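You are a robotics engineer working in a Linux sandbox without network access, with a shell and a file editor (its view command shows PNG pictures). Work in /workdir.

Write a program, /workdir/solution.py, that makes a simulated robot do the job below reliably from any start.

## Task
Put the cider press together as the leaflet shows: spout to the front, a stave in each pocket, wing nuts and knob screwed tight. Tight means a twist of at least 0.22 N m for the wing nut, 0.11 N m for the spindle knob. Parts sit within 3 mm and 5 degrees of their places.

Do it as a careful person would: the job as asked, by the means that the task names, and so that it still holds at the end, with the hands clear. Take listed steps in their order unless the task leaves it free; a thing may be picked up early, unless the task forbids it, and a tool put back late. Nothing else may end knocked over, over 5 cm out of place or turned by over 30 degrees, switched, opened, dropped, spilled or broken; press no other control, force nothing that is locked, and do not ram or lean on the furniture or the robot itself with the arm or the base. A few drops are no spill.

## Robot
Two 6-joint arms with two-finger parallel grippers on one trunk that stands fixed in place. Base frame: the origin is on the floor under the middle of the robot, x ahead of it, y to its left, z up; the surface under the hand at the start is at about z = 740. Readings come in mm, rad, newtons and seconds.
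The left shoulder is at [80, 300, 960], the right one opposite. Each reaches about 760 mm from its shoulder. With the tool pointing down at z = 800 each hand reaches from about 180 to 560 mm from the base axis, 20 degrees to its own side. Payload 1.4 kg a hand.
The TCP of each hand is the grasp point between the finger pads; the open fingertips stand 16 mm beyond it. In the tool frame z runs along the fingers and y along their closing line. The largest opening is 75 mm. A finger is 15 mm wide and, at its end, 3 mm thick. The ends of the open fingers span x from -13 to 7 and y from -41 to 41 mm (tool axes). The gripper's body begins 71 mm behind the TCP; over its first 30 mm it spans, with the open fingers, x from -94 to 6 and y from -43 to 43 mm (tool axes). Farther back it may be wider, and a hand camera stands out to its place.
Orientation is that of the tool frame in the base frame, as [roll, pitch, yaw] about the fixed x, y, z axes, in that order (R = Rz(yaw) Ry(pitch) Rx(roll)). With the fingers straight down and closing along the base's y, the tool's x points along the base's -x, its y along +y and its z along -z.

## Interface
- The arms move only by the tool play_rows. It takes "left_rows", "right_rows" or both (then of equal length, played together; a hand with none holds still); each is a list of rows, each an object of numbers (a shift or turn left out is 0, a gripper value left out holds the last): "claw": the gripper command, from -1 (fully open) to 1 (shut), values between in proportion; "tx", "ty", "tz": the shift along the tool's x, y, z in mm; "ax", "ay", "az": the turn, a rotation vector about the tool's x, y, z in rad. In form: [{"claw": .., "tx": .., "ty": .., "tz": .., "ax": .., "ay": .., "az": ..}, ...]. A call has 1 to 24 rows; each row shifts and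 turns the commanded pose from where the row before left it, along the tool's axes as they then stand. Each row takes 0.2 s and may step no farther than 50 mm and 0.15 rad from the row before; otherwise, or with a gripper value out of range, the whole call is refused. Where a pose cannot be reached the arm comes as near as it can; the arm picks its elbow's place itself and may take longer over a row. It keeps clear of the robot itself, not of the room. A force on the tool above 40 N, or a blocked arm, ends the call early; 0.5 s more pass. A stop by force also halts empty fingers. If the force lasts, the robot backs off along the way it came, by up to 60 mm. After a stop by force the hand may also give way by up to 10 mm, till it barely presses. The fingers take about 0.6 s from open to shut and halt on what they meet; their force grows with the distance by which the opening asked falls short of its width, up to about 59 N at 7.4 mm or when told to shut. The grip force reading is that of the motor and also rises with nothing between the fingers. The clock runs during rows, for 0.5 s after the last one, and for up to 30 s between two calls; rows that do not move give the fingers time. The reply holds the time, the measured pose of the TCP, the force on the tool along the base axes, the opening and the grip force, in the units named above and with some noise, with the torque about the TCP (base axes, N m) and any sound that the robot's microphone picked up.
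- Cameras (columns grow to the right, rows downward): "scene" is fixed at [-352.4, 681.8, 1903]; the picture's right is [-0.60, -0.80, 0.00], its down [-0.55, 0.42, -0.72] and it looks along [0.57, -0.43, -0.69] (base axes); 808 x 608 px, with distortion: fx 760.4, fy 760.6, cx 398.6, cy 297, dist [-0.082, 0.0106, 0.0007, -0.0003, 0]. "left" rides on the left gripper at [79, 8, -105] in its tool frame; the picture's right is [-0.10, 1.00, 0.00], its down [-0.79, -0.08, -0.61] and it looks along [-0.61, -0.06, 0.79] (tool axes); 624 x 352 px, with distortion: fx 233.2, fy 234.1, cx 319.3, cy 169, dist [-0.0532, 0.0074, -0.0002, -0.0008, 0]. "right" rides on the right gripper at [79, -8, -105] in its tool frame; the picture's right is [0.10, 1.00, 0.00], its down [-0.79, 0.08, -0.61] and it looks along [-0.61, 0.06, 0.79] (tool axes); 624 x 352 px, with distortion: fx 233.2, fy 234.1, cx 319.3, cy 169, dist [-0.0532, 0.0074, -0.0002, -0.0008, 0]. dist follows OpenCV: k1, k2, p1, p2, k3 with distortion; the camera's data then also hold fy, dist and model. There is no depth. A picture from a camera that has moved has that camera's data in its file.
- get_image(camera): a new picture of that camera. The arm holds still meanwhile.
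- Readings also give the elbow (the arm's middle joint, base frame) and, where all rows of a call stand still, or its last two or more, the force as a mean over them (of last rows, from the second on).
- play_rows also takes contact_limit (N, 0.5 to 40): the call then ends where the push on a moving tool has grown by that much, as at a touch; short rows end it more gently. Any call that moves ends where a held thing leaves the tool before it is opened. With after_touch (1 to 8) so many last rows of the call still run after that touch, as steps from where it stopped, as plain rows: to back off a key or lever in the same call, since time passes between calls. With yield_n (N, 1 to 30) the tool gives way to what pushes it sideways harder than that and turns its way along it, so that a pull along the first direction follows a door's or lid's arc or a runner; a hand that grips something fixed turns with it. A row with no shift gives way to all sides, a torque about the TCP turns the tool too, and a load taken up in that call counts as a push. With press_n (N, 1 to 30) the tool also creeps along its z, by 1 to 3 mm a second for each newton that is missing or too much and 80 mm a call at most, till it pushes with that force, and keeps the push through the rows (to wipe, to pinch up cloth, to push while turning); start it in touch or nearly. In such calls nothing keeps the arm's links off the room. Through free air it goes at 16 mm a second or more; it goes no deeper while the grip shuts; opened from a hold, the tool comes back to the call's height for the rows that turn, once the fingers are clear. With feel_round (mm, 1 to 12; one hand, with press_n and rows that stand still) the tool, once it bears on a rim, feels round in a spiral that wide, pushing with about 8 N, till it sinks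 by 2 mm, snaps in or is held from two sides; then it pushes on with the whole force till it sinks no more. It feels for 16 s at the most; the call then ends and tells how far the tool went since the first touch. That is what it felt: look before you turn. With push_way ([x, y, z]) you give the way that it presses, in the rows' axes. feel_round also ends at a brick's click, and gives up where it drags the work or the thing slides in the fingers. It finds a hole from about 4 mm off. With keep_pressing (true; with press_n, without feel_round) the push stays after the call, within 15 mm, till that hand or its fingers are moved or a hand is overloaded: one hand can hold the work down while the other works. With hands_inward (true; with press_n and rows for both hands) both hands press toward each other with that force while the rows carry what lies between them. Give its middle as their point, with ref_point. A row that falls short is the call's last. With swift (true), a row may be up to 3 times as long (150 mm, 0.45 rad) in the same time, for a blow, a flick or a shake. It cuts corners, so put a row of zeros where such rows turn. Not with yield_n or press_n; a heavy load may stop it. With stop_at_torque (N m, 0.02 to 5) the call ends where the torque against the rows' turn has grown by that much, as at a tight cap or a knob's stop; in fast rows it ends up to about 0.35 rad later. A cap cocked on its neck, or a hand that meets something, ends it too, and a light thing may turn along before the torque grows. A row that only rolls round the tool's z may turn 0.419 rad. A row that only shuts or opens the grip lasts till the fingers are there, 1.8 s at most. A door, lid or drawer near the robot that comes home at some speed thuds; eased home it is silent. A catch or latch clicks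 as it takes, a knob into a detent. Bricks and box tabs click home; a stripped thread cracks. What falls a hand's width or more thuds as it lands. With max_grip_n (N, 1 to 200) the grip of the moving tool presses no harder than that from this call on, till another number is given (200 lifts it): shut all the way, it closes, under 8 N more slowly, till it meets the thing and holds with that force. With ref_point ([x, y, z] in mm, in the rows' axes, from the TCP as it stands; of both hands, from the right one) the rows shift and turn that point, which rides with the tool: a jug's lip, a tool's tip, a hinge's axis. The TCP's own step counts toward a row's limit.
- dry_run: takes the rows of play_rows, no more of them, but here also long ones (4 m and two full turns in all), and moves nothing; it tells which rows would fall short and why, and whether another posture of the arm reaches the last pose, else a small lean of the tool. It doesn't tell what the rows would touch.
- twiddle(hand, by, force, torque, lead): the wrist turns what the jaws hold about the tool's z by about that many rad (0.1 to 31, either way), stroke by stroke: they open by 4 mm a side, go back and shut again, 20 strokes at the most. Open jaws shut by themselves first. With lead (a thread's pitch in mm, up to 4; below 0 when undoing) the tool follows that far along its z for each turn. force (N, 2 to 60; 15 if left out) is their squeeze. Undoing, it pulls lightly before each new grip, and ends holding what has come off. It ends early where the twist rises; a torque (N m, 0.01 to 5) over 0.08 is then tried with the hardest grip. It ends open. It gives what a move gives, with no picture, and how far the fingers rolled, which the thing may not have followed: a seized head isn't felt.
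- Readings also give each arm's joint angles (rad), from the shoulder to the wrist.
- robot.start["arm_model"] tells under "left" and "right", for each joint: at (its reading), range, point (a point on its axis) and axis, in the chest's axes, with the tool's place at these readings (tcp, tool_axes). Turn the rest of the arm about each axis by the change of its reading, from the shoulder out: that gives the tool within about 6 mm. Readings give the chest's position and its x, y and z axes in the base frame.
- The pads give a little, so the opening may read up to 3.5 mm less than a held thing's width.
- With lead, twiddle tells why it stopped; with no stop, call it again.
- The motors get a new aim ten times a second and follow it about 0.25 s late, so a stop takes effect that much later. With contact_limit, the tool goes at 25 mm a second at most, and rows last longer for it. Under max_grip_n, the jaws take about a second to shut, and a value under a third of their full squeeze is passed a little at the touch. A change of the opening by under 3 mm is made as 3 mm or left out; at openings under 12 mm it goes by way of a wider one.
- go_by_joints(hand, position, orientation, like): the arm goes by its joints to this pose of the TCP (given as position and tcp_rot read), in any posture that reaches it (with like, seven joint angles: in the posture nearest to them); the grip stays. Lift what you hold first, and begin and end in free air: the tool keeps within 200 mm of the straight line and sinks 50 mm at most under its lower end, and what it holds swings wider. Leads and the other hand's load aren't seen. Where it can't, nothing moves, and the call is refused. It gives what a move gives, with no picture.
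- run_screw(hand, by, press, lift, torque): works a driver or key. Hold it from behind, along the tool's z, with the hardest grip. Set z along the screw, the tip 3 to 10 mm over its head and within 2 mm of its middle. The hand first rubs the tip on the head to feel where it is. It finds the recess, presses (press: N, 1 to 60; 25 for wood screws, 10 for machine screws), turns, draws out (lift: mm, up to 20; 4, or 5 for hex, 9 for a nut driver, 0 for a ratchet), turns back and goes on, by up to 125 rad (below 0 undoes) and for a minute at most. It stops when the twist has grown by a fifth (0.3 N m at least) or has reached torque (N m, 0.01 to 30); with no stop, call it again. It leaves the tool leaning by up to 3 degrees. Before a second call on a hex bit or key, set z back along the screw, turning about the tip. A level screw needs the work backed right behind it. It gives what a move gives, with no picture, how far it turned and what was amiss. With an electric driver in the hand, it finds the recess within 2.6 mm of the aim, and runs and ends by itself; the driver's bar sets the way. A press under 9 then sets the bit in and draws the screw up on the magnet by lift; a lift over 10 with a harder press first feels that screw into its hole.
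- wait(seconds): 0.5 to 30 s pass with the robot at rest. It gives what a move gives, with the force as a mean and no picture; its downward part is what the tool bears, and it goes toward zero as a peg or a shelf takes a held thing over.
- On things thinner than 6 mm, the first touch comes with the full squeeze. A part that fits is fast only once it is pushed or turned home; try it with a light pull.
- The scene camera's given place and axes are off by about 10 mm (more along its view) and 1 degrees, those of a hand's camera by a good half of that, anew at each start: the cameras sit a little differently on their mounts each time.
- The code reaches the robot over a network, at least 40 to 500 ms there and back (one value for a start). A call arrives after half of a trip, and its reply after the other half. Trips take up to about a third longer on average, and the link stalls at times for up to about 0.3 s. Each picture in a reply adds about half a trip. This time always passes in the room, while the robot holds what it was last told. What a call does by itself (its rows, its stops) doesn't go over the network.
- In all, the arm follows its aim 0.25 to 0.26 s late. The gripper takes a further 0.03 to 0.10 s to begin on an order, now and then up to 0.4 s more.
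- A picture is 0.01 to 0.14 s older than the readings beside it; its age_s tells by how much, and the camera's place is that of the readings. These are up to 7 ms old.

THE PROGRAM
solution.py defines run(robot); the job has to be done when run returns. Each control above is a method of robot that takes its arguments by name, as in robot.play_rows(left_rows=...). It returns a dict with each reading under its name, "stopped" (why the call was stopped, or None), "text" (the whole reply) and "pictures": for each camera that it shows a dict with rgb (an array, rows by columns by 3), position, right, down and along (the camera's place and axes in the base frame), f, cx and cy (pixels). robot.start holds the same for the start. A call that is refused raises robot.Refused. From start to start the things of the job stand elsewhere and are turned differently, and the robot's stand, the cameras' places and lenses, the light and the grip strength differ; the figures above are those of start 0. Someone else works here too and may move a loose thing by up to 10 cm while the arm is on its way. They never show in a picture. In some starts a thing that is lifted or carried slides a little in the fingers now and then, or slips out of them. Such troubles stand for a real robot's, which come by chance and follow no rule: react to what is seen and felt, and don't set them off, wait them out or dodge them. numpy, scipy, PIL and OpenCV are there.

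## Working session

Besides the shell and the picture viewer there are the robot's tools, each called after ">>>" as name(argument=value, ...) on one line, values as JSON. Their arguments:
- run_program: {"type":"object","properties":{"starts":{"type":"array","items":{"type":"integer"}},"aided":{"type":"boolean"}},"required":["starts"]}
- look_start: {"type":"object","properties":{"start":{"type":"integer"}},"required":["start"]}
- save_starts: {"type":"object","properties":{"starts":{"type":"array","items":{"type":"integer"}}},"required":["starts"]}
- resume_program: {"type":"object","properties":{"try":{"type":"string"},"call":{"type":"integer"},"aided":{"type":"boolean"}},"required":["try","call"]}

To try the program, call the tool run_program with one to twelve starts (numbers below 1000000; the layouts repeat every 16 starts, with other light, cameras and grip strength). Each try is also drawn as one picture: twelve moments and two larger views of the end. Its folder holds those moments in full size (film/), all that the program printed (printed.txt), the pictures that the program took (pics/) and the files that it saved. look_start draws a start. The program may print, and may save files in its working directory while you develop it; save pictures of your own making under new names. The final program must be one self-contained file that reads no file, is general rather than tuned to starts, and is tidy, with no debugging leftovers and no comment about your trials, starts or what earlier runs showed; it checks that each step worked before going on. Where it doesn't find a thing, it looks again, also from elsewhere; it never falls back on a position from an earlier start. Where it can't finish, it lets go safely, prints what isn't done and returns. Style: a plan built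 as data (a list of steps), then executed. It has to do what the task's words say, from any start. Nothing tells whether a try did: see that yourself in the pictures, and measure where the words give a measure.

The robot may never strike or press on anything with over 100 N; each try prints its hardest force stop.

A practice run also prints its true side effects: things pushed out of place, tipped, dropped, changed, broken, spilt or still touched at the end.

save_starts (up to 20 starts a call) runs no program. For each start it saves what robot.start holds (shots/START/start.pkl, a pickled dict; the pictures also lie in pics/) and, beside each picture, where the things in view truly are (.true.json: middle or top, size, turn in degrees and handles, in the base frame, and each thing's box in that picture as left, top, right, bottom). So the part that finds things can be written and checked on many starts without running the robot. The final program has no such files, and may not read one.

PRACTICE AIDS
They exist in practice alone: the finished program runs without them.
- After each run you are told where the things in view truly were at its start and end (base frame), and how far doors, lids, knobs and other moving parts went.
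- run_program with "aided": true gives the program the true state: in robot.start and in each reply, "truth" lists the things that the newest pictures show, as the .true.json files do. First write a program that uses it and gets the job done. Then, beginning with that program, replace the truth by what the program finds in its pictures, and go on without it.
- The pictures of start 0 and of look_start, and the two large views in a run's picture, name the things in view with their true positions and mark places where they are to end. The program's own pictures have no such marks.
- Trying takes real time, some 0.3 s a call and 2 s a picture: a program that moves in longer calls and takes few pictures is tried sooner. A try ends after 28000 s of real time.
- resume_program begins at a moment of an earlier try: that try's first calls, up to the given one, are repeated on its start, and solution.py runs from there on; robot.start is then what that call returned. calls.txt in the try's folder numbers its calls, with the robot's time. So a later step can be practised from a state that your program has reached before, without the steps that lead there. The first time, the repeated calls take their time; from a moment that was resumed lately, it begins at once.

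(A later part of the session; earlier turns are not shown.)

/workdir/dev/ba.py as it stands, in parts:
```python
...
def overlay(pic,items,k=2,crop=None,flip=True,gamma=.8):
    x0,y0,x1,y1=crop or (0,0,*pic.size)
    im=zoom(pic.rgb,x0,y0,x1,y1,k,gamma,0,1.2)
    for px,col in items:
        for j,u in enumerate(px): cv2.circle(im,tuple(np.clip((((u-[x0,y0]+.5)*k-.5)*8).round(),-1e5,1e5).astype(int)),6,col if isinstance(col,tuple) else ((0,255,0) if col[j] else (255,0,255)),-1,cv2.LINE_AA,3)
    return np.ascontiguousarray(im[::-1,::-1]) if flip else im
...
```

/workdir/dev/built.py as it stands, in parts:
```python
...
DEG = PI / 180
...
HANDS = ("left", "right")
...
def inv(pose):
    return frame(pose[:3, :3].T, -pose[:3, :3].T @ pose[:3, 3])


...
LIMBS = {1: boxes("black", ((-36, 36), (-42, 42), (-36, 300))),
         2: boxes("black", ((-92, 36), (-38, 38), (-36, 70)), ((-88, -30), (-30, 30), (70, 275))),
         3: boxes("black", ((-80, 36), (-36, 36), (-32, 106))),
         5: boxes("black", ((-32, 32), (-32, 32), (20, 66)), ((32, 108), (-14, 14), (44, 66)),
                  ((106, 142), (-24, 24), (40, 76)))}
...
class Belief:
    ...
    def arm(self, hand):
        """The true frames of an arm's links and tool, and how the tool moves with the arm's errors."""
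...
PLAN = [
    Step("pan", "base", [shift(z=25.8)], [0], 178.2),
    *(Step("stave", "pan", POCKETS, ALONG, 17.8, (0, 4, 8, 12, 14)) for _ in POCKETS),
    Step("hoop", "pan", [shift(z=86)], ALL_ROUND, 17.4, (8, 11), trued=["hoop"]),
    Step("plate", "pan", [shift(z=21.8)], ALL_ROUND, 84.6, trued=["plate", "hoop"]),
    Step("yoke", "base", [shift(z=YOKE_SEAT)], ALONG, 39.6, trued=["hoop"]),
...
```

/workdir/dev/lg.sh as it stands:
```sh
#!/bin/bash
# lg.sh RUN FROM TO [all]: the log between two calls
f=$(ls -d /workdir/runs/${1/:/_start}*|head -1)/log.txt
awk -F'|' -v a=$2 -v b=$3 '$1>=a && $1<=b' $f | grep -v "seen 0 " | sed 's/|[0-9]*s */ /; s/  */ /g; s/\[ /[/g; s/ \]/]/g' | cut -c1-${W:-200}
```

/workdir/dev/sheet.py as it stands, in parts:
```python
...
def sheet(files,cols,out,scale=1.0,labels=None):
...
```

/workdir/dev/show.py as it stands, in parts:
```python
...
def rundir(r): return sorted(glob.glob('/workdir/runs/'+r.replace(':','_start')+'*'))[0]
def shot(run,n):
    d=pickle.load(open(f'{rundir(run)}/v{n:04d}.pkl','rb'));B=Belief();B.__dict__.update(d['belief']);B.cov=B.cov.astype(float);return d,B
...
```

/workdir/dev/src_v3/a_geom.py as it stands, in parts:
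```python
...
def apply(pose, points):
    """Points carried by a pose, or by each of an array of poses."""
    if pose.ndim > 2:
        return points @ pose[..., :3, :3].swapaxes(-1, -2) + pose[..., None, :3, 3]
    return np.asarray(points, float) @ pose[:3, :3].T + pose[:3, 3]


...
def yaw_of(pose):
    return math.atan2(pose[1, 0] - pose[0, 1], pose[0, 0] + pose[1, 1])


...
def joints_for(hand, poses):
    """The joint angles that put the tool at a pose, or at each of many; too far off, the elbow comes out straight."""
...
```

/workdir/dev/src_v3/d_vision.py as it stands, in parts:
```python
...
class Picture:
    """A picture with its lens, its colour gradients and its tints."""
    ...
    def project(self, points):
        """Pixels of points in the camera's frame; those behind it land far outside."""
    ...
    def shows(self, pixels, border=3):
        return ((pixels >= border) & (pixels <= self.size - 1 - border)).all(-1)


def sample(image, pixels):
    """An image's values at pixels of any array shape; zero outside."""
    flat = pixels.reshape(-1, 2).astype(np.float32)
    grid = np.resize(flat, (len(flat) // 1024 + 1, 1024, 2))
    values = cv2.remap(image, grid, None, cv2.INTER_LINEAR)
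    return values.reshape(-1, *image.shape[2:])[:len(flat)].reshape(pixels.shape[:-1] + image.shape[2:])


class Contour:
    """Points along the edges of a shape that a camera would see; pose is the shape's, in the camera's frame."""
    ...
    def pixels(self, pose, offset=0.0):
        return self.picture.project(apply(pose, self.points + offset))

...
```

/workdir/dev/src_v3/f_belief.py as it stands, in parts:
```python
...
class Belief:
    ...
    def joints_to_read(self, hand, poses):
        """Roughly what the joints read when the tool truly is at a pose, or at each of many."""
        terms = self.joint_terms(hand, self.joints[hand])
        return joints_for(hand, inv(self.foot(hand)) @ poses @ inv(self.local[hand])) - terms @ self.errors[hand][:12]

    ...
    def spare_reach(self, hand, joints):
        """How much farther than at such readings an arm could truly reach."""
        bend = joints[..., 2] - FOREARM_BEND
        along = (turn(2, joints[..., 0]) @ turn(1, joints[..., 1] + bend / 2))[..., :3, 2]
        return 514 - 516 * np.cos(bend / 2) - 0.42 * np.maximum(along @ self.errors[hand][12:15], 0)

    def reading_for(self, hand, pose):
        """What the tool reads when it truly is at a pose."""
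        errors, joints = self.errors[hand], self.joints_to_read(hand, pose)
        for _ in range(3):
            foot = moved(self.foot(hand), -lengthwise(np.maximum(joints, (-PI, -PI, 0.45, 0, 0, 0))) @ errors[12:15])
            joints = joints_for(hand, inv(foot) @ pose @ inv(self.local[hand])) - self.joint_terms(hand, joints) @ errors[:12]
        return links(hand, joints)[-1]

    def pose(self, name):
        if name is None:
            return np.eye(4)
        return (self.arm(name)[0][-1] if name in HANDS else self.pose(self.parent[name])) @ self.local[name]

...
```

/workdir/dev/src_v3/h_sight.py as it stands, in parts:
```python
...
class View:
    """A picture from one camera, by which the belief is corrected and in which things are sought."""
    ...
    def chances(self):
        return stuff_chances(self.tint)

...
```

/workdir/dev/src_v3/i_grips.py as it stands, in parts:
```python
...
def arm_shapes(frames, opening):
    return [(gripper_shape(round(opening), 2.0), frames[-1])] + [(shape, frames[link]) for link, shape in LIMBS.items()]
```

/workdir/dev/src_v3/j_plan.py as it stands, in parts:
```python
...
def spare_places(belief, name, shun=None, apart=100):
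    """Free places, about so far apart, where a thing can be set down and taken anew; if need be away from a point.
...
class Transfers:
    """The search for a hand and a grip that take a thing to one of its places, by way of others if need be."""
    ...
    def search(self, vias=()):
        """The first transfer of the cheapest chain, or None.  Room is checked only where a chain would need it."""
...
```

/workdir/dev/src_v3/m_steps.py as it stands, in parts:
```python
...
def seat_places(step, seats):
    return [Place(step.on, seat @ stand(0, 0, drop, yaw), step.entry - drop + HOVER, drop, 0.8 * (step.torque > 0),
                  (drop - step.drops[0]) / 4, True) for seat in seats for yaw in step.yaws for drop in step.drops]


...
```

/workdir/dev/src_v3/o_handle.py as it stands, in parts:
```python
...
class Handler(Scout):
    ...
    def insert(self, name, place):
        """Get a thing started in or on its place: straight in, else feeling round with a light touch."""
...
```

```bash
cd /workdir; cat > dev/t73.py <<'E'
import sys;sys.path.insert(0,'/workdir/dev')
from show import *
np.set_printoptions(precision=1,suppress=True,linewidth=170)
d,B=shot('051:132',542)
t=Transfers(B,'yoke',seat_places(PLAN[12],PLAN[12].seats)).search(spare_places(B,'yoke'))
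print(t.hand,t.cost,t.grip.width,t.place.parent,t.place.pose[:3,3])
d,B=shot('051:132',544)
tool=B.pose('yoke')@t.grip.pose;print(tool[:3,3],tool[:3,2].round(2).tolist())
r=B.reading_for('right',tool);print(r[:3,3],joints_for('right',r)/DEG,B.joints_to_read('right',tool)/DEG,B.spare_reach('right',B.joints_to_read('right',tool)))
E
OMP_NUM_THREADS=1 python dev/t73.py; grep -E "^54[5-9]\||^55[0-6]\|" runs/051_start132/log.txt | cut -c90-330 | head -4
```

```text
right 18.24418057097217 26.8 base [  0.   0. 158.]
[681.3 -56.3 808. ] [0.38, 0.67, -0.64]
[680.5 -53.8 824.3] [ 15.   84.4  13.8  37.3 -35.  -30.9] [ 15.   75.5  31.9  28.2 -35.  -30.9] -2.8983683034002796
1.1
pped in row 3 (right hand): the force on the tool passed its limit at 40 N (the readings are from after the stop); the commanded pose is now the measured one
stopped in row 4 (right hand): the force on the tool passed its limit at 40 N (the readings are from after the stop); the commanded pose is now the measured one
```

```bash
cd /workdir; cat dev/t18.py; ls shots | tr '\n' ' '; sed -n '1,/def links_at/p' src/f_belief.py
```

```text
"""Dry planning of a whole layout with the real Job logic and stubbed motion."""
import sys;sys.path.insert(0,'dev')
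from t26 import *
import time,os
cv2.setNumThreads(1)
ti=lambda T:round(math.degrees(math.acos(min(1,-T[2,2]))))
class Dry(Job):
    def __init__(s,B):
        s.belief=B;s.grips={};s.seated,s.free_seats,s.failed,s.at_work=[],{},[],None;s.out='';s.last=None
        o=Transfers.search
        if not hasattr(o,'orig'):
            def se(T,*a):
                r=o(T,*a)
                if r and T.held is None:Dry.cost=r.cost
                return r
            se.orig=o;Transfers.search=se
    def fetch(s,n,h,g):
        B=s.belief;T=B.pose(n)@g.pose;s.t=ti(T)
        s.out+=f" {n[-1] if 'stave' in n else n[:2]}:{h[0]}w{g.width:.0f}{'L' if gap(g.pose,g.settled)[1]>.01 else ''}t{ti(T)}c{Dry.cost:.0f}"
        s.q=B.joints[h];B.joints[h]=B.joints_to_read(h,moved(T,lift_for(B,n)*UP));B.tools={};B.parent[n]=h;B.local[n]=inv(g.settled);s.grips[h]=g
    def put(s,n,p):
        B=s.belief;h=B.parent[n];t=ti(s.tool_for(n,p));s.grips.pop(h);B.joints[h]=s.q;B.tools={}
        s.out+=(f'/{t}' if abs(t-s.t)>2 else '')+(f"d{p.drop}" if p.drop and 'stave' in n else '')+(f"@{yaw_of(shift())+math.degrees(math.atan2(p.pose[1,3],p.pose[0,3])):.0f}" if 'stave' in n and p.final else '')+('' if p.final else '>' if p.parent is None else '>>')
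        B.parent[n]=p.parent;B.local[n]=shift(z=-p.drop)@p.pose if not p.final else p.pose@shift(z=-p.drop)
        if p.final and lean_of(B.local[n])>0.01 and not PLAN_OF[kind_of(n)].torque:
            st=PLAN_OF[kind_of(n)];seat=min(st.seats,key=lambda q:length(q[:3,3]-p.pose[:3,3]));B.local[n]=seat@turn(2,yaw_of(inv(seat)@p.pose))
    def drag(s,n,h,tool,pull):
        s.out+=' [drag %s t%d %.0f]'%(h[0],ti(tool),length(pull));s.belief.local[n]=moved(s.belief.local[n],pull*(1-10/length(pull)))
    def inspect(s,n):return True
    def find(s,n):raise Mishap('unknown '+n)
    def screw_down(s,n,seat,t):
        h,tilt,a=find_sweep(s.belief,n,seat);s.out+=f'~{h[0]}{len(a)*5}'
PLAN_OF={st.name:st for st in PLAN}
def force(J,st):
    B=J.belief;J.grips={};seats=J.free_seats.setdefault(st.name,list(st.seats))
    n=J.at_work if J.at_work and kind_of(J.at_work)==st.name and J.at_work not in J.seated else min((n for n in PARTS if kind_of(n)==st.name and n not in J.seated),key=lambda n:B.pose(n)[0,3])
    B.parent[n]=st.on;B.local[n]=seats.pop(0);J.seated.append(n)
    if st.name=='pan' and B.parent['yoke'] is None and abs(B.middle('yoke')[0]-B.pose('base')[0,3])<110:B.parent['yoke']='cradle';B.local['yoke']=shift(z=9.2)
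def plan(s,show=None,stop=None,B=None):
    J=Dry(B or load(s));t0=time.time()
    for k,st in enumerate(PLAN):
        J.failed,J.at_work=[],None
        if k==stop:n=J.choose(st);return J.belief,n,seat_places(st,J.next_seats(st))
        if show and st.name not in show:force(J,st);continue
        try:J.fit(st)
        except Mishap as e:J.out+=f' FAIL{k}({str(e)[:24]})';force(J,st)
        for n in list(st.trued)+['hoop','plate']*(st.name in('knob','yoke')):
            B=J.belief;p=Place(B.parent[n],B.local[n],0.,final=True);f=Transfers(B,n,[p],(),[],without=STAVES,lift=0.).search()
            J.out+=f' <{n[0]} '+(f'{f.hand[0]}t{ti(B.pose(n)@f.grip.pose)}c{f.cost:.0f}>' if f else 'NONE>')
    print(f'{s}:',J.out,'%.0fs'%(time.time()-t0),flush=True)
if __name__=='__main__':
  for s in map(int,sys.argv[1:]):plan(s,os.environ.get('ONLY','').split() or None)
0 1 10 100 101 102 103 107 11 110 111 12 13 14 15 16 17 18 19 2 20 21 22 23 24 25 26 27 28 29 3 30 31 32 33 34 35 36 37 38 39 4 40 41 42 43 44 45 46 47 48 49 5 50 51 52 53 54 55 6 7 8 9 99 # ---------------------------------------------------------------- what is believed to be where

# An arm's errors: joint offsets, sag of joints 2 to 5 per N m, play of joints 1 and 5, shift and lean of its foot.
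ERROR_MEAN = np.r_[np.zeros(6), np.array([0.03, 0.03, 0.45, 0.45, -0.08, -0.05]) * DEG, 0, 0, 0, 0, -0.5 * DEG]
ERROR_DOUBT = np.r_[np.array([1, 1.3, 1.3, 2.5, 2.5, 2.5, 0.04, 0.08, 0.25, 0.3, 0.06, 0.05]) * DEG,
                    20, 20, 20, 0.7 * DEG, 0.7 * DEG]
LINK_WEIGHTS = ((1, (0, 0, 130), 14.7), (2, (-55, 0, 130), 9.8), (3, (0, 0, 40), 3.9), (4, (0, 0, 20), 3.9),
                (5, (10, 0, 75), 6.9))
UNEXPLAINED = spread(0.55, 0.14)
FIT_FLOOR, FIT_TRUST = spread(0.12, 0.12), 0.2


class Belief:
    """A Kalman filter over the arms' errors and a tree of poses: hands, cameras and things.

    Each pose is kept in its parent's frame, with its error as a small step in its own axes.
    """

    def __init__(self):
        self.cov, self.slots = np.zeros((0, 0)), {}
        self.local, self.parent, self.tools = {}, {}, {}
        self.errors = {hand: ERROR_MEAN.copy() for hand in HANDS}
        self.play = {hand: np.zeros(6) for hand in HANDS}
        self.weights = dict(WEIGHTS)
        self.joints, self.opening = {}, {}
        self.table, self.table_tints = np.array([(200.0, 900.0), (-600.0, 700.0)]), {}

    def begin(self, reply, scene):
        for hand in HANDS:
            self.grow(hand + " errors", np.diag(ERROR_DOUBT ** 2))
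            self.add(hand, None, np.eye(4), UNEXPLAINED)
            self.add(hand + " camera", hand, camera_mount(hand), spread((3, 3.3, 7), 0.35))
            self.joints[hand] = joints_for(hand, tool_read(reply, hand))
        self.read(reply)
        for hand in HANDS:
            self.pin(hand, None, tool_read(reply, hand), spread(3, 1000))
        axes, _, back = np.linalg.svd(np.c_[scene["right"], scene["down"], scene["along"]])
        self.add("scene camera", None, frame(axes @ back, scene["position"]), spread((8, 8, 16), 0.9))

    def grow(self, name, cov):
        old = len(self.cov)
        self.slots.setdefault(name, slice(old, old + len(cov)))
        self.cov = np.pad(self.cov, (0, max(0, self.slots[name].stop - old)))
        self.cov[self.slots[name]] = self.cov[:, self.slots[name]] = 0
        self.cov[self.slots[name], self.slots[name]] = cov

    def add(self, name, parent, local, cov):
        self.grow(name, cov)
        self.parent[name], self.local[name] = parent, local

    def forget(self, name):
        for child in self.children(name):
            self.hang(child, None)
        self.local.pop(name, None)
        self.parent.pop(name, None)

    def lose(self, name):
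        """Nothing is known of a thing but over which spot it last was; it is kept out of the way, under the table."""
        self.local[name] = moved(self.local[name], (TABLE - 200 - self.middle(name)[2]) * UP)

    def is_lost(self, name):
        return name not in self.local or self.middle(name)[2] < TABLE - 100

    def things(self):
        return [name for name in self.local if kind_of(name) in SHAPES]

    def children(self, parent):
        return [name for name in self.things() if self.parent[name] == parent]

    def read(self, reply):
        """Take in the readings; the farther an arm went, the less of its unexplained error is left."""
        for hand in HANDS:
            joints, slot = joints_for(hand, tool_read(reply, hand)), self.slots[hand]
            went = joints - self.joints[hand]
            kept = math.exp(-length(went) / 0.25 - 0.15 * min(length(went) / 0.008, 1))
            self.local[hand] = step_of(six_of(self.local[hand]) * kept)
            self.cov[slot] *= kept
            self.cov[:, slot] *= kept
            self.cov[slot, slot] += (1 - kept ** 2) * UNEXPLAINED
            self.play[hand] = np.clip(self.play[hand] + went / (0.1 * DEG), -1, 1)
            self.joints[hand], self.opening[hand] = joints, reply[hand + "_grip_width"]
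        self.tools = {}

    def load(self, hand):
        """The weight that a hand carries, and where it acts in the tool's frame."""
        for name in self.children(hand) if self.opening[hand] > EMPTY else ():
            return self.weights[kind_of(name)], apply(self.local[name], shape_of(name).middle * UP * 0.8)
        return 0.0, np.zeros(3)

    def joint_terms(self, hand, joints):
        """How the first twelve errors turn the joints (6 by 12)."""
        frames = links(hand, joints)
        weight, centre = self.load(hand)
        twists, torques = joint_twists(frames), np.zeros(6)
        for link, centre, weight in (*LINK_WEIGHTS, (6, centre, weight)):
            x, y, _ = apply(frames[link], centre)
            torques[:link + 1] += weight / 1000 * (x * twists[4] - y * twists[3] - twists[2])[:link + 1]
        return np.c_[np.eye(6), np.diag(torques)[:, 1:5], np.diag(self.play[hand])[:, [0, 4]]]

    def foot(self, hand):
        errors, at = self.errors[hand], shift(*shoulder(hand))
        return at @ step_of(np.r_[errors[12:], 0]) @ inv(at)

    def arm(self, hand):
        """The true frames of an arm's links and tool, and how the tool moves with the arm's errors."""
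        if hand not in self.tools:
            joints, errors = self.joints[hand], self.errors[hand]
            terms, lost = self.joint_terms(hand, joints), lengthwise(joints)
            foot = moved(self.foot(hand), -lost @ errors[12:15])
            frames = [foot @ f for f in links(hand, joints + terms @ errors[:12])]
            slopes = np.c_[joint_twists(frames) @ terms, adjoint(shift(*shoulder(hand)))[:, :5]]
            slopes[:3, 12:15] -= lost
            self.tools[hand] = frames, slopes
        return self.tools[hand]

    def joints_to_read(self, hand, poses):
        """Roughly what the joints read when the tool truly is at a pose, or at each of many."""
        terms = self.joint_terms(hand, self.joints[hand])
        return joints_for(hand, inv(self.foot(hand)) @ poses @ inv(self.local[hand])) - terms @ self.errors[hand][:12]

    def links_at(self, hand, joints):
```

```bash
cd /workdir; cat > dev/t74.py <<'E'
import sys;sys.path.insert(0,'/workdir/dev')
from show import *
ims=[]
for run,n,crop in (('051:135',5,(200,150,520,500)),('051:135',18,None)):
    d,B=shot(run,n);pic=Picture(d['pic']);cam=B.pose('scene camera');it=[]
    for h in HANDS:
        for k,(s,p) in zip(['g',*LIMBS],arm_shapes(B.arm(h)[0],75)):
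            if k in (2,3,5):
                P=inv(cam)@p;ct=Contour(pic,s,P,[],2);it.append((ct.pixels(P),{2:(0,255,0),3:(255,0,0),5:(0,200,255)}[k]))
    if crop is None:
        c=np.mean(it[1][0],0).astype(int);crop=(c[0]-160,max(c[1]-175,0),c[0]+160,max(c[1]-175,0)+350)
    ims.append(overlay(pic,it,2.5,crop,False,gamma=.6,r=7))
sheet(ims,2,'/workdir/view/a.png',1,['a','b'])
E
python dev/t74.py; cat dev/t26.py | head -30
```

```text
import sys;sys.path.insert(0,'dev')
from built import *
import pickle
np.set_printoptions(precision=0,suppress=True,linewidth=190)
def load(s):
    B=pickle.load(open(f'dev/beliefs/{s}.pkl','rb'))
    if isinstance(B,dict): d=B;B=Belief();B.__dict__.update(d)
    B.__dict__.pop('load',None);B.__dict__.setdefault('weights',dict(WEIGHTS));B.tools={};return B
def built(B,upto):
    for n in B.things():
        if n not in('base','leaflet','rack','cradle','rest','pan','yoke','hoop','plate','wheel'):B.forget(n)
    for n,z in (('pan',BASE_TOP),('hoop',BASE_TOP+85.8),('plate',BASE_TOP+21),('yoke',YOKE_SEAT)):B.add(n,'base',shift(z=z),spread(1,1))
    if upto:B.add('wheel','yoke',shift(z=78.5),spread(1,1))
if __name__=='__main__':
  for s in range(16):
    B=load(s);out=[]
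    for lab,loc,w in (('L',shift(0,102,203+12),56),('R',shift(0,-102,203+12),56),('K',shift(0,0,YOKE_SEAT+91.5+12),36)):
        built(B,lab=='K');best=[]
        for h in HANDS:
            room=Room(B,h,(),False);a=degrees(-180,175,5);res=[]
            for tilt in range(0,75,10):
                T=np.array([B.pose('base')@loc@tool_pose((0,0,0),x,tilt*DEG)@shift(*-PAD) for x in a])
                ok=(joint_room(B.joints_to_read(h,T))>.05)&(joint_room(B.joints_to_read(h,moved(T,10*UP)))>.05)
                if ok.any():ok[ok]=room.clearance(T[ok],w)>1
                r=max(len(x) for x in ''.join('x' if o else ' ' for o in np.r_[ok,ok]).split(' '));res.append(max(r-1,0)*5)
            best.append(f'{h[0]} '+' '.join('%3d'%r for r in res))
        out.append(lab+': '+max(best,key=lambda t:max(map(int,t.split()[1:]))))
    print('%2d'%s,B.pose('base')[:2,3],' | '.join(out))
```

View /workdir/view/a.png

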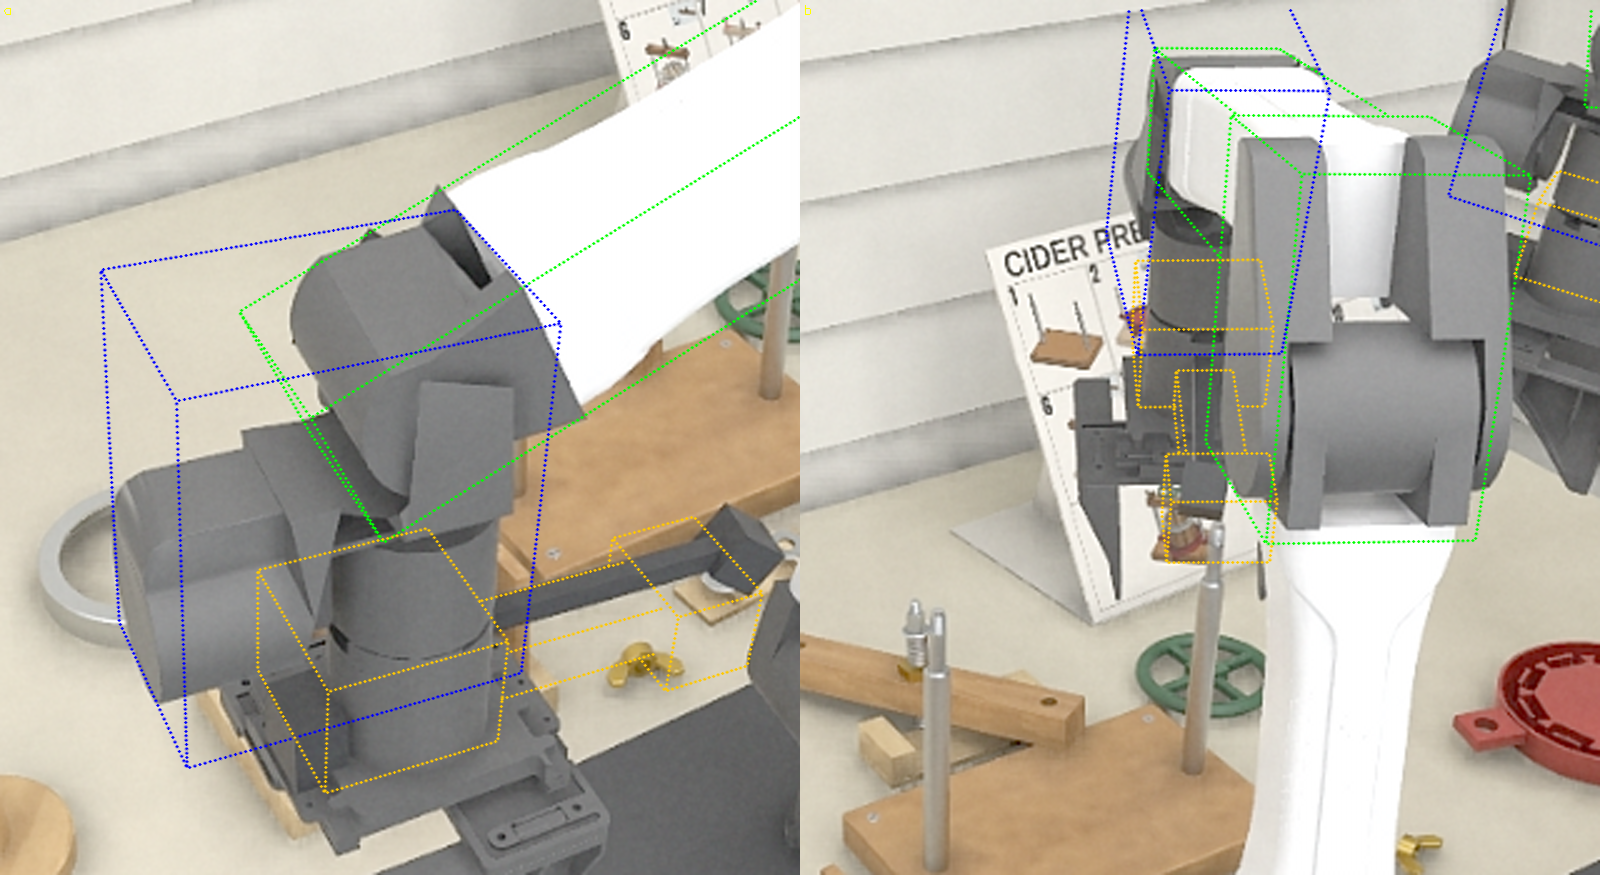

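```bash
cd /workdir; W=140 dev/lg.sh 051:141 655 692 | grep -vE "(ok|NO) sup|lag" | sed 's/hardest press.*//' | cut -c1-120; grep -E "MISHAP|FETCH|PUT|CHECKP|FIND|INSPECT" runs/051_start133/log.txt | cut -c1-110 | tail -24
```

```text
655 play 12 r [539.8 -1.2 1000.4] F[0.9 0.8 0.5] T[-0.01, 0.01, 0.0] w74.9 
656 play 3 r [537.9 -1.3 1004.5] F[1.7 0.2 0.2] T[0.04, 0.0, 0.01] w74.9 
657 hold nut 1 right True [-0.6 0.1 0.9] [0. -0.2 -0.2]
658 play 2 l [522.8 148.4 996.6] F[-0.2 0.5 3.5] T[0.0, 0.03, -0.04] w44.5 
659 play 4 l [522.3 149.4 990.4] F[0.6 -0.3 2.4] T[0.05, 0.13, 0.05] w44.5 
660 play 13 l [524.9 155.8 987.6] F[-0.8 0.4 3.4] T[0.02, -0.01, 0.06] w44.5 
661 play 5 l [525.2 156.7 990.2] F[8. -2.6 -6.6] T[0.04, -0.19, 0.02] w44.5 
662 play 2 l [525.1 156.4 988.7] F[1.9 0.2 1.2] T[0.02, 0.12, 0.02] w44.5 
663 play 2 l [523.7 156.3 986.9] F[0.5 -0.2 0.6] T[-0.01, 0.04, 0.05] w72.6 
664 play 6 l [496.4 181.7 1018.3] F[-2.5 -1.2 -0.1] T[0.01, -0.05, 0.09] w72.6 
665 off nut 1 [0.6 0.7 -0.3] [0.3 -0. -45.]
666 play 22 r [292.1 -349.9 1087.8] F[0.3 0.2 0.6] T[-0.02, -0.01, -0.02] w74.9 
666 travel left
667 play 17 l [526.2 155.4 1014.3] F[-2.5 0.3 -0.8] T[-0.02, 0.0, -0.01] w58.5 
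669 play 5 l [537.2 148.1 982.8] F[-0.1 -0.2 0.2] T[0.01, 0.06, -0.03] w58.5 
671 play 14 l [552.8 133.4 983.3] F[-9.4 6.3 -3.8] T[-0.14, -0.24, 0.01] w58.5 
672 play 3 l [556.9 131.6 982.6] F[-2.9 2.1 -1.6] T[-0.12, -0.31, 0.01] w58.5 
673 play 4 l [541.2 140.5 975.8] F[4.3 -3. 2.2] T[0.01, 0.07, -0.01] w58.5 
674 play 1 l [544.8 139. 982.6] F[-5.5 3.9 -2.2] T[-0.07, -0.06, 0.01] w58.5 
675 play 3 l [539.8 141.4 972.2] F[2.4 -2.3 0.8] T[0.02, 0.03, -0.03] w58.5 
676 play 4 l [544.7 139.1 980.7] F[-2.1 1.7 -1.4] T[-0.03, -0.05, 0.01] w58.5 
677 play 1 l [546.6 140.3 979.6] F[-2.9 1.8 -0.5] T[-0.34, -0.69, -0.07] w16.7 
678 play 24 {'stop_at_torque': 0.22} l [545.6 153.6 975.9] F[-9. 1.2 0.3] T[-0.49, -2.82, -0.09] w16.7 
679 play 2 l [546.6 153.5 976.2] F[-5.2 1.1 1.3] T[-0.18, -2.11, 0.02] w16.7 
680 play 1 l [548. 152.6 975.5] F[3.1 0.1 0.7] T[0.02, 0.01, 0.02] w58.1 
682 play 22 l [544.3 139.8 981.3] F[-5.8 4.5 -3.2] T[-0.02, -0.03, -0.01] w58.1 
683 play 4 l [545.9 138. 983.4] F[-1. 1.7 0.2] T[-0.02, 0.0, -0.02] w58.1 
684 play 4 l [543.3 138.8 973.] F[2.2 -1.4 0.6] T[-0.02, 0.04, -0.01] w58.1 
685 play 4 l [542.6 137.2 974.7] F[0.4 0.2 -0.8] T[-0.04, 0.02, -0.02] w58.1 
686 play 4 l [543. 138.1 977.9] F[-1.1 0.4 -0.3] T[0.02, 0.05, -0.01] w58.1 
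687 play 1 l [542.9 139. 979.3] F[0.9 0. 1.2] T[0.13, 0.08, 0.0] w16.7 
688 play 24 {'stop_at_torque': 0.22} l [544.5 155. 975.2] F[-0.6 0.9 -0.4] T[-0.52, -1.73, 0.03] w16.7 
689 play 1 l [547.6 154.6 980.9] F[0.9 -0.4 -0.5] T[0.02, 0.05, 0.03] w58.5 
691 play 23 l [549.8 138.5 992.3] F[-2.4 2.6 -1.7] T[-0.04, -0.02, 0.0] w58.5 
692 play 4 l [549.5 137.5 993.] F[-2.7 2. -1.2] T[0.0, 0.01, 0.01] w58.5 
1305|6053s FIND knob
1328|6141s MISHAP the knob is nowhere to be seen
1328|6141s INSPECT knob
1332|6160s FIND knob
1354|6248s MISHAP the knob is nowhere to be seen
1354|6248s INSPECT knob
1358|6265s FIND knob
1382|6370s MISHAP the knob is nowhere to be seen
1382|6370s INSPECT knob
1386|6389s FIND knob
1409|6484s MISHAP the knob is nowhere to be seen
1409|6484s INSPECT knob
1414|6505s FIND knob
1436|6600s MISHAP the knob is nowhere to be seen
1436|6600s INSPECT knob
1441|6622s FIND knob
1461|6700s MISHAP the knob is nowhere to be seen
1461|6700s INSPECT knob
1465|6720s FIND knob
1486|6806s MISHAP the knob is nowhere to be seen
1486|6806s INSPECT knob
1490|6825s FIND knob
1511|6908s MISHAP the knob is nowhere to be seen
1511|6908s MISHAP the knob is not in its place
```

```bash
cd /workdir; grep -E "MISHAP|FETCH|PUT|CHECKP|FIND|ADJUST|TRUED" runs/051_start133/log.txt | cut -c1-110 | awk -F'|' '$1>420 && $1<1306' | sed 's/|[0-9]*s//' | uniq -f1
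```

```text
434 CHECKPOINT 10 
437 MISHAP the hoop is not where it was
440 FIND hoop
446 FETCH hoop left w 13.7 tilt 45 at [734.  391.4 740. ]
461 PUT hoop pan [ 0.  0. 94.] yaw 0 tilt 46 drop 8
488 ADJUST hoop left tilt 30 at [-2.7  4.3 86.6] strays 2.40
523 TRUED hoop [ -1.2  -0.8 113. ] [-0.4 -0.3 87.2] yaw 7.5
524 CHECKPOINT 11 
524 MISHAP no grip takes the plate to its place
547 FETCH plate left w 29.6 tilt 80 at [803.6 494.4 740. ]
559 PUT plate pan [ 0.   0.  21.8] yaw 30 tilt 80 drop 0
597 ADJUST plate left tilt 35 at [ 1.1  2.1 21.7] strays 1.13
621 TRUED plate [ 0.6  1.1 48.8] [ 0.8  1.1 23. ] yaw 31.5
624 TRUED hoop [  0.4   0.2 112. ] [ 0.6  0.2 86.2] yaw 7.0
625 CHECKPOINT 12 
625 FETCH yoke left w 26.8 tilt 60 at [681.6 549.9 739.6]
636 PUT yoke base [  0.   0. 158.] yaw 0 tilt 60 drop 0
658 TRUED hoop [ -0.5   0.3 112.1] [-0.4  0.3 86.3] yaw 6.7
659 CHECKPOINT 13 
659 FETCH washer 2 left w 25 tilt 35 at [457.   77.  754.1]
672 PUT washer 2 base [  0.  102.  210.6] yaw -30 tilt 35 drop 9
691 CHECKPOINT 14 
691 FETCH washer 1 left w 25 tilt 45 at [465.2  25.7 754. ]
699 MISHAP the washer 1 is not where it was
702 FETCH washer 1 left w 25 tilt 49 at [465.3  25.9 754. ]
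712 PUT washer 1 base [   0.  -102.   210.6] yaw -30 tilt 49 drop 9
730 CHECKPOINT 15 
730 FETCH nut 2 left w 45 tilt 40 at [475.5 196.8 740. ]
741 PUT nut 2 base [  0.  102.  213.1] yaw 105 tilt 40 drop 9
952 TRUED hoop [ -0.6  -0.7 111.7] [-0.5 -0.7 85.9] yaw 7.7
953 CHECKPOINT 16 
953 FETCH nut 1 right w 45 tilt 9 at [498.2 -79.9 749.7]
967 PUT nut 1 base [   0.  -102.   213.1] yaw 165 tilt 100 drop 9
1183 TRUED hoop [ -0.2   0.9 112. ] [-0.2  0.9 86.1] yaw 8.0
1184 CHECKPOINT 17 
1192 FETCH wheel right w 7 tilt 35 at [ 667.2 -139.1  739.8]
1201 PUT wheel None [ 513. -130.  740.] yaw 40 tilt 36 drop 0.0
1208 FETCH wheel left w 7 tilt 45 at [ 510.9 -129.   739.8]
1221 PUT wheel yoke [ 0.  0. 80.] yaw 90 tilt 45 drop 0
1245 TRUED wheel [ -0.6  -0.9 237.3] [-0.5 -0.5 80. ] yaw 0.0
1246 CHECKPOINT 18 
1246 FETCH knob right w 26 tilt 45 at [ 710.  -319.8  740. ]
1260 PUT knob None [ 383.7 -210.   740. ] yaw 0 tilt 45 drop 0.0
1272 MISHAP the knob is not seen where it was let go
1278 FIND knob
1300 MISHAP the knob is nowhere to be seen
1305 FIND knob
```

```bash
cd /workdir; sed -n '1,110p' src/h_sight.py
```

```text
# ---------------------------------------------------------------- seeing and finding things

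FLAT = spread((12, 12, 0.15), (0.1, 0.1, 12))
# How things may lie: their pose over the spot they rest on, the period of their yaw, and the doubt about the pose.
RESTS = {kind: [(np.eye(4), period * DEG, FLAT)] for kind, period in dict(
    base=0, pan=360, wheel=90, hoop=0, plate=0, knob=0, nut=180, rack=360, rest=180, cradle=180, stave=180,
    washer=0).items()}
RESTS["leaflet"] = [(np.eye(4), 0, spread((12, 12, 2), (0.5, 1, 12)))]
RESTS["nut"].append((shift(0, 5, 9.4) @ turn(0, PI / 2), 2 * PI, spread((12, 2, 12), (30, 12, 30))))
RESTS["stave"].append((shift(-50, 0, 4.6) @ turn(1, PI / 2), PI, spread((0.5, 12, 12), (12, 0.5, 0.5))))
RESTS["yoke"] = [(shift(z=4), PI, spread((12, 12, 6), (8, 3, 12))),
                 (shift(-31, 0, 24) @ turn(1, PI / 2), 2 * PI, spread((10, 12, 12), (12, 6, 6)))]
# The heights above the table at which a fallen thing may lie, on or against another, and what they add to the doubt.
FLOORS = ((0, spread(0, 0)), (10, spread(12, 14)), (25, spread(2, 1)))
# A pose for a sought thing: how much speaks for it, the doubt about it, and what the thing is then on.
Guess = collections.namedtuple("Guess", "merit pose doubt parent")
SURE, BEYOND_DOUBT, PAR, COLOUR, SHAKY = 3.0, 200.0, 0.5, 0.5, spread(1.5, 0.5)
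PERCHED, CREPT = spread(1.2, (2, 2, 4)), spread(1.2, 0.8)
# These stand about square to the robot.
SQUARE_YAWS = {"base": degrees(-10, 10, 10), "leaflet": degrees(-24, 24, 6)}


@functools.lru_cache(None)
def sought_shape(kind, held):
    """A thing as it is sought: with what it holds, and the leaflet with the bare table at its foot."""
    pieces = list(SHAPES[kind].pieces)
    for name in held:
        pieces += [(apply(CONTENTS[kind][name], points), faces, stuff) for points, faces, stuff in shape_of(name).pieces]
    if kind == "leaflet":
        pieces.append(block((-45, -2), (-205, 205), (-1, 0), "table"))
    return Shape(pieces, SHAPES[kind].marks)


class View:
    """A picture from one camera, by which the belief is corrected and in which things are sought."""

    def __init__(self, belief, camera, data):
        self.belief, self.camera, self.picture, self.fits = belief, camera + " camera", Picture(data), {}
        self.picture.table_tint, self.joints = belief.table_tints.get(self.camera), dict(belief.joints)
        self.robot = [item for name, item in belief.shapes(self.camera).items() if name not in belief.things()]

    @property
    def eye(self):
        """The camera's pose, by all that is known now, even if its arm has moved on."""
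        belief, hand = self.belief, self.belief.parent[self.camera]
        if hand is None or belief.joints[hand] is self.joints[hand]:
            return belief.pose(self.camera)
        return belief.links_at(hand, self.joints[hand])[-1] @ belief.local[self.camera]

    def others(self, *names):
        back = inv(self.eye)
        return self.robot + [(shape_of(name), back @ self.belief.pose(name))
                             for name in self.belief.things() if name not in names]

    def fit_mount(self, hand):
        """Learn where the camera sits from its own wide open gripper."""
        pose, slopes, cov = self.belief.relation(hand, self.camera)
        fit = best_fit(self.picture, gripper_wire(hand), pose, cov, tries=8000, keep=6)
        if fit.support > 0.6:
            self.belief.accept(fit, slopes, cov)
        return fit.support > 0.6

    def match(self, name, least=0.45, reach=None, slack=None, odds=5.0):
        """Fit one thing near where it is believed to be, and learn from the fit if it holds.

        Slack is the covariance of a shift that the thing may or may not have had.  It is taken on if it improves
        the score by the odds.
        """
        pose, slopes, cov = self.belief.relation(name, self.camera)

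        def fitted(doubt):
            given = self.picture, shape_of(name), pose, doubt, self.others(name)
            fit = Fit(*given, reach=reach) if reach else best_fit(*given)
            fit.good = fit.seen >= 8 and fit.support > least + 1.5 / fit.seen and fit.surprise < 30
            return fit

        fit = fitted(cov)
        if slack is None and fit.surprise >= 30 and fit.support > least + 0.1:
            slack, odds = CREPT, 0.0
        if slack is not None:
            loose = fitted(cov + slack)
            better = loose.good and loose.score(least) > fit.score(least) + odds
            if better and not self.belief.clashes(name, self.eye @ loose.pose):
                self.belief.loosen(name, slack)
                fit, cov = loose, cov + slack
        if fit.good:
            self.belief.accept(fit, slopes, cov)
        self.fits[name] = fit
        return fit.good

    def size_of(self, name):
        """How large a thing stands in the picture, in pixels."""
        points = apply(inv(self.eye) @ self.belief.pose(name), shape_of(name).cloud())
        pixels = self.picture.project(points)
        pixels = pixels[self.picture.shows(pixels) & (points[:, 2] > 20)]
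        return length(np.ptp(pixels, axis=0)) if len(pixels) else 0.0

    def correct(self, wanted=(), skip=(), most=4):
        """Match the largest of the things in view, and then the wanted ones."""
        sizes = {name: self.size_of(name) for name in self.belief.things()
                 if name not in (*wanted, *skip, "leaflet")}
        for name in sorted(sizes, key=sizes.get, reverse=True)[:most + 3]:
            if most and sizes[name] > 25:
                most -= self.match(name)
        for name in wanted:
            self.match(name)

    def ground(self, area, height, step):
        """A level grid over an area: its points, their pixels, and which of them the picture shows."""
        grid = np.stack(np.meshgrid(*(np.arange(*span, step) for span in area), [height], indexing="ij"), -1)[:, :, 0]
```

```bash
cd /workdir; sed -n '110,304p' src/h_sight.py
```

```text
        grid = np.stack(np.meshgrid(*(np.arange(*span, step) for span in area), [height], indexing="ij"), -1)[:, :, 0]
        points = apply(inv(self.eye), grid)
        pixels = self.picture.project(points)
        return grid, pixels, self.picture.shows(pixels) & (points[..., 2] > 20)

    def hidden(self):
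        return cv2.dilate((paint(self.picture, self.robot) >= 0).astype(np.uint8), np.ones((5, 5))) > 0

    def table_pixels(self):
        """The rows and columns of a grid over the inner part of the table top."""
        _, pixels, shown = self.ground(self.belief.table * 0.8 + self.belief.table.mean(1)[:, None] * 0.2, TABLE, 4)
        return tuple(pixels[shown].astype(int).T[::-1])

    def learn_tint(self):
        """Learn how this camera shows the table top; all other colours are told beside that one."""
        seen = self.picture.tints[self.table_pixels()][~self.hidden[self.table_pixels()]]
        usual = np.abs(seen - np.median(seen, 0))[:, :2].max(1) < 0.06
        self.picture.table_tint = self.belief.table_tints[self.camera] = np.median(seen[usual], 0)

    def tint(self):
        """Each pixel's tints beside those of the table top around it."""
        tint = self.picture.tints - self.picture.table_tint
        bare = np.zeros(tint.shape[:2], np.float32)
        bare[self.table_pixels()] = 1
        small, local = tint[::6, ::6], 0
        bare = (cv2.dilate(bare, np.ones((9, 9))) * ~self.hidden)[::6, ::6]
        for width in (16, 8):
            weight = (bare * np.exp(-0.5 * (((small - local) / np.float32((0.025, 0.03, 0.25))) ** 2).sum(2)))[..., None]
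            local = (cv2.GaussianBlur(small * weight, (0, 0), width) + 0.01 * local) / (
                cv2.GaussianBlur(weight, (0, 0), width)[..., None] + 0.01)
        return tint - cv2.resize(local, self.picture.size)

    def chances(self):
        return stuff_chances(self.tint)

    def find_table(self):
        """Learn how far the table top reaches."""
        grid, pixels, shown = self.ground(((100, 1300), (-1000, 1100)), TABLE, 10)
        top = cv2.morphologyEx(((sample(self.chances[0], pixels) > 0.5) & shown).astype(np.uint8), cv2.MORPH_OPEN,
                               np.ones((4, 4)))
        _, labels, stats, _ = cv2.connectedComponentsWithStats(top)
        inner = np.unique(labels[(np.abs(grid[..., :2] - (550, 50)) < (200, 450)).all(2)])
        points = grid[np.isin(labels, inner[inner > 0])]
        self.belief.table = np.percentile(points[:, :2], (0.3, 99.7), axis=0).T

    def over_table(self):
        """Which pixels have the table top behind them and no piece of the robot in front."""
        camera, (width, height) = self.eye, self.picture.size
        rays = self.picture.rays(np.mgrid[1.5:height:4, 1.5:width:4][::-1].transpose(1, 2, 0)) @ camera[:3, :3].T
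        spots = camera[:2, 3] + rays[:, :2] * ((TABLE - camera[2, 3]) / np.minimum(rays[:, 2], -1e-3))[:, None]
        inside = (np.abs(spots - self.belief.table.mean(1)) < np.ptp(self.belief.table, axis=1) / 2).all(1)
        inside = cv2.resize(inside.reshape(len(np.arange(1.5, height, 4)), -1).astype(np.uint8), (width, height))
        return (inside > 0) & ~self.hidden

    def evidence(self, shape, others):
        """For each stuff of a shape, how much each pixel speaks for it beside the others; and which pixels lie open."""
        known, speaks = cv2.dilate(paint(self.picture, others[len(self.robot):]), np.ones((3, 3))), {}
        explained = np.take_along_axis(self.chances, np.maximum(known, 0)[None], 0)[0]
        for stuff in set(map(STUFFS.index, shape.stuffs)):
            own = self.chances[stuff]
            worth = np.where(known >= 0, np.maximum(own - explained, 0), 1.5 * own - 0.5 * self.chances[0] - 0.5)
            speaks[stuff] = (worth * self.over_table).astype(np.float32)
        return speaks, (known < 0) & self.over_table

    def slide(self, shape, pose, evidence, reach):
        """The best level shift of a pose by colour, within reach: its worth, the pose, and the open pixels on it."""
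        speaks, free = evidence
        camera = self.eye
        seen = inv(camera) @ pose
        middle = apply(seen, shape.middle)
        margin = math.ceil(reach * self.picture.focal[0] / max(middle[2], 50))
        pixels = self.picture.project(apply(seen, shape.points))
        low = np.clip(pixels.min(0), -margin, self.picture.size).astype(int)
        size = np.clip(pixels.max(0) + 2, 0, self.picture.size + margin).astype(int) - low
        if size.min() < 2:
            return -np.inf, pose, 0, 0
        canvas = paint(self.picture, [(shape, seen)], low, size)
        cut = np.float32([[1, 0, margin - low[0]], [0, 1, margin - low[1]]])
        worth = np.zeros((2 * margin + 1,) * 2)
        for stuff in speaks:
            window = cv2.warpAffine(speaks[stuff], cut, size + 2 * margin, flags=cv2.INTER_NEAREST)
            worth += cv2.matchTemplate(window, (canvas == stuff).astype(np.float32), cv2.TM_CCORR)
        best = np.array(np.unravel_index(worth.argmax(), worth.shape)[::-1])
        cut[:, 2] -= best
        open_ = cv2.warpAffine(free.astype(np.uint8), cut, size, flags=cv2.INTER_NEAREST)[canvas >= 0].sum()
        ray = camera[:3, :3] @ self.picture.rays(self.picture.project(middle) + best - margin)[0]
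        was = apply(pose, shape.middle)
        now = camera[:3, 3] + ray * (was[2] - camera[2, 3]) / min(ray[2], -0.05)
        return worth.max(), shift(*(now - was)) @ pose, open_, (canvas >= 0).sum()

    def spots(self, shape, evidence, area, height, most):
        """Where in an area the most of a shape's colours lie."""
        step = shape.radius / 8
        grid, pixels, shown = self.ground(area, height, step)
        main = STUFFS.index(shape.stuffs[0])
        mass = cv2.GaussianBlur(np.maximum(sample(evidence[0][main], pixels), 0) * shown, (0, 0), 3.5)
        out = []
        while len(out) < most and mass.max() > 0.03:
            out.append(grid.reshape(-1, 3)[mass.argmax()])
            mass[np.linalg.norm(grid - out[-1], axis=2) < shape.radius] = 0
        return out

    def guesses(self, kind, shape, evidence, area, floor):
        """Poses on a floor at which the colours speak for a shape, each with the doubt about it."""
        spots = self.spots(shape, evidence, area, floor + shape.middle[2] / 2, 4)
        for rest, period, doubt in RESTS[kind]:
            rough, tried = [], []
            for spot, yaw in itertools.product(spots, SQUARE_YAWS.get(kind, np.arange(0, period + 0.01, 0.21))):
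                pose = stand(0, 0, floor, yaw) @ rest
                pose[:2, 3] += spot[:2] - apply(pose, shape.middle)[:2]
                rough.append(self.slide(shape, pose, evidence, 0.7 * shape.radius + 5)[:2])
            for worth, pose in sorted(rough, key=lambda item: -item[0]):
                if len(tried) < 5 and worth > 0 and all(np.greater(gap(pose, p), (10, 0.3)).any() for p in tried):
                    tried.append(pose)
                    yield self.slide(shape, pose, evidence, 0.2 * shape.radius)[1], doubt


class Search:
    """The search for a thing in some views: each gives guesses by its colours, and all together weigh them."""

    def __init__(self, belief, name):
        self.belief, self.name, self.kind = belief, name, kind_of(name)
        self.held = tuple(child for child in CONTENTS.get(name, ()) if belief.parent.get(child, name) == name)
        self.shape, self.views, self.guesses = sought_shape(self.kind, self.held), [], []

    def add(self, view):
        """Weigh the guesses in one more view."""
        others = view.others(self.name, *self.held)
        self.views.insert(0, (view, view.evidence(self.shape, others), others))
        self.guesses = [self.weigh(guess, self.views[:1]) for guess in self.guesses]

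    def scan(self, view, area=None, floors=FLOORS[:1]):
        """Take in the guesses that one of the views gives within an area."""
        views, area = sorted(self.views, key=lambda item: item[0] is not view), self.belief.table if area is None else area
        for height, give in floors:
            for pose, doubt in view.guesses(self.kind, self.shape, views[0][1], area, TABLE + height):
                if not any(self.alike(pose, other.pose) for other in self.guesses if other.merit > SURE):
                    guess = self.weigh(Guess(0.0, pose, (doubt + give) / 4, None), views)
                    if guess.merit > -SURE and not self.floats(guess.pose):
                        self.guesses.append(guess)

    def propose(self, parent, local, doubt):
        self.guesses.append(self.weigh(Guess(0.0, self.belief.pose(parent) @ local, doubt, parent), self.views))

    def alike(self, pose, other):
        shape = shape_of(self.name)
        return shape.distances(apply(inv(other) @ pose, shape.cloud())).max() < 5

    def floats(self, pose):
        """Whether a thing at a pose would lie in the table, or above it with nothing under it."""
        shape = shape_of(self.name)
        height = apply(pose, shape.points)[:, 2].min() - TABLE
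        room = Room(self.belief, "left", [self.name, *self.held], False)
        return height < -8 or height > 6 and room.distances(apply(pose, shape.cloud())).min() > 6

    def weigh(self, guess, views):
        """A guess, refined view by view and with the merit that their edges and colours add."""
        merit, pose, doubt, parent = guess
        for view, evidence, others in views:
            if merit < -SURE:
                break
            eye = view.eye
            fit = best_fit(view.picture, self.shape, inv(eye) @ pose, doubt + SHAKY, others, 1000, 2)
            if fit.seen >= 6:
                worth, _, open_, whole = view.slide(self.shape, eye @ fit.pose, evidence, 0)
                merit += fit.score(PAR - COLOUR * (worth - 0.3 * open_) / max(open_, 0.45 * whole, 1))
                if fit.support > 0.4:
                    gain = doubt @ np.linalg.inv(doubt + SHAKY + spread(0.02, 0.01))
                    left = np.linalg.inv(np.linalg.inv(doubt + SHAKY + spread(0.02, 0.01)) + FIT_TRUST * fit.info)
                    pose, doubt = pose @ step_of(gain @ fit.offset), doubt - gain @ (doubt - left @ gain.T)
        return Guess(merit, pose, doubt, parent)

    def best(self):
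        """The guess with the most merit, if that is enough."""
        guesses = sorted((guess for guess in self.guesses if guess.merit > SURE), key=lambda guess: -guess.merit)
        return next((guess for guess in guesses if not self.belief.clashes(self.name, guess.pose)), None)

    def settle(self):
        """The belief takes over the best guess; the answer says whether there is one."""
        belief, name, guess = self.belief, self.name, self.best()
        if guess is None:
            return False
        self.guesses = [other for other in self.guesses if not self.alike(other.pose, guess.pose)]
        belief.add(name, guess.parent, inv(belief.pose(guess.parent)) @ guess.pose, 4 * guess.doubt)
        if guess.parent is None:
            belief.loosen(name, spread((200, 200, 0) if len(self.views) == 1 else (2, 2, 0), 0), shift(*guess.pose[:3, 3]))
        for child in self.held:
            belief.add(child, name, CONTENTS[name][child], spread((0.6, 0.6, 0.3), (0.5, 0.5, 1)))
        for member in (name, *self.held):
            self.views[0][0].match(member, 0.35, 1.2)
        return True
```

```bash
cd /workdir; cat > dev/t75.py <<'E'
# table edges relative to the base, from calibrated pictures
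import sys;sys.path.insert(0,'/workdir/dev')
from show import *
ims=[];labs=[]
for run in sys.argv[1:]:
    fs=sorted(glob.glob(rundir(run)+'/v*.pkl'));got=0;res=[]
    for f in fs[8::3]:
        d,B=shot(run,int(f[-8:-4]))
        if d['cam']=='scene':continue
        base=B.pose('base');cam=B.pose(d['cam']+' camera')
        if not base[0,3]-200<cam[0,3]<base[0,3]-60 or cam[2,3]>1000 or cam[2,2]>-.6:continue
        v=View(B,d['cam'],d['pic'])
        if v.picture.table_tint is None:continue
        xs=np.arange(-290,-170,2.);P=apply(base,np.array([[(x,y,0) for x in xs] for y in np.arange(-500,500,10)]).reshape(-1,3));Q=apply(inv(cam),P)
        px=v.picture.project(Q);ok=(v.picture.shows(px)&(Q[:,2]>30)).reshape(-1,len(xs)).all(1)
        c=sample(v.chances[0],px).reshape(-1,len(xs))[ok]>.5
        c=c[c[:,-8:].all(1)&~c[:,:8].any(1)]
        if len(c)>5:
            e=xs[c.argmax(1)];res.append((round(np.median(e)),round(np.percentile(e,20)),len(c)));got+=1
        if got>5:break
    print(run,B.pose('base')[:2,3].round(),'%.1f'%(yaw_of(B.pose('base'))/DEG),B.table.ravel().round(),res,flush=True)
E
ulimit -v 2500000; OMP_NUM_THREADS=1 timeout 500 python dev/t75.py 051:133 051:132 051:141 051:143 051:144 045:117 045:121 045:120
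```

```text
051:133 [602. 104.] 0.4 [ 350. 1040. -550.  760.] [(-212, -212, 8), (-210, -210, 21)]
051:132 [548. -47.] 0.7 [ 340. 1090. -740.  680.] []
051:141 [553.  55.] -0.2 [ 320. 1040. -570.  780.] [(-210, -210, 27), (-210, -210, 13)]
051:143 [499.  -1.] -0.4 [ 250.  940. -670.  710.] [(-210, -210, 21)]
051:144 [448.  -0.] -0.5 [ 250.  970. -646.  700.] [(-212, -212, 30), (-210, -210, 49)]
045:117 [602. 102.] 0.2 [ 390. 1100. -610.  770.] [(-214, -214, 22), (-212, -212, 10), (-210, -212, 28), (-210, -210, 17)]
045:121 [546.  -0.] 0.0 [ 340. 1070. -660.  770.] []
045:120 [546.  -0.] 0.0 [ 340. 1070. -660.  770.] []
```

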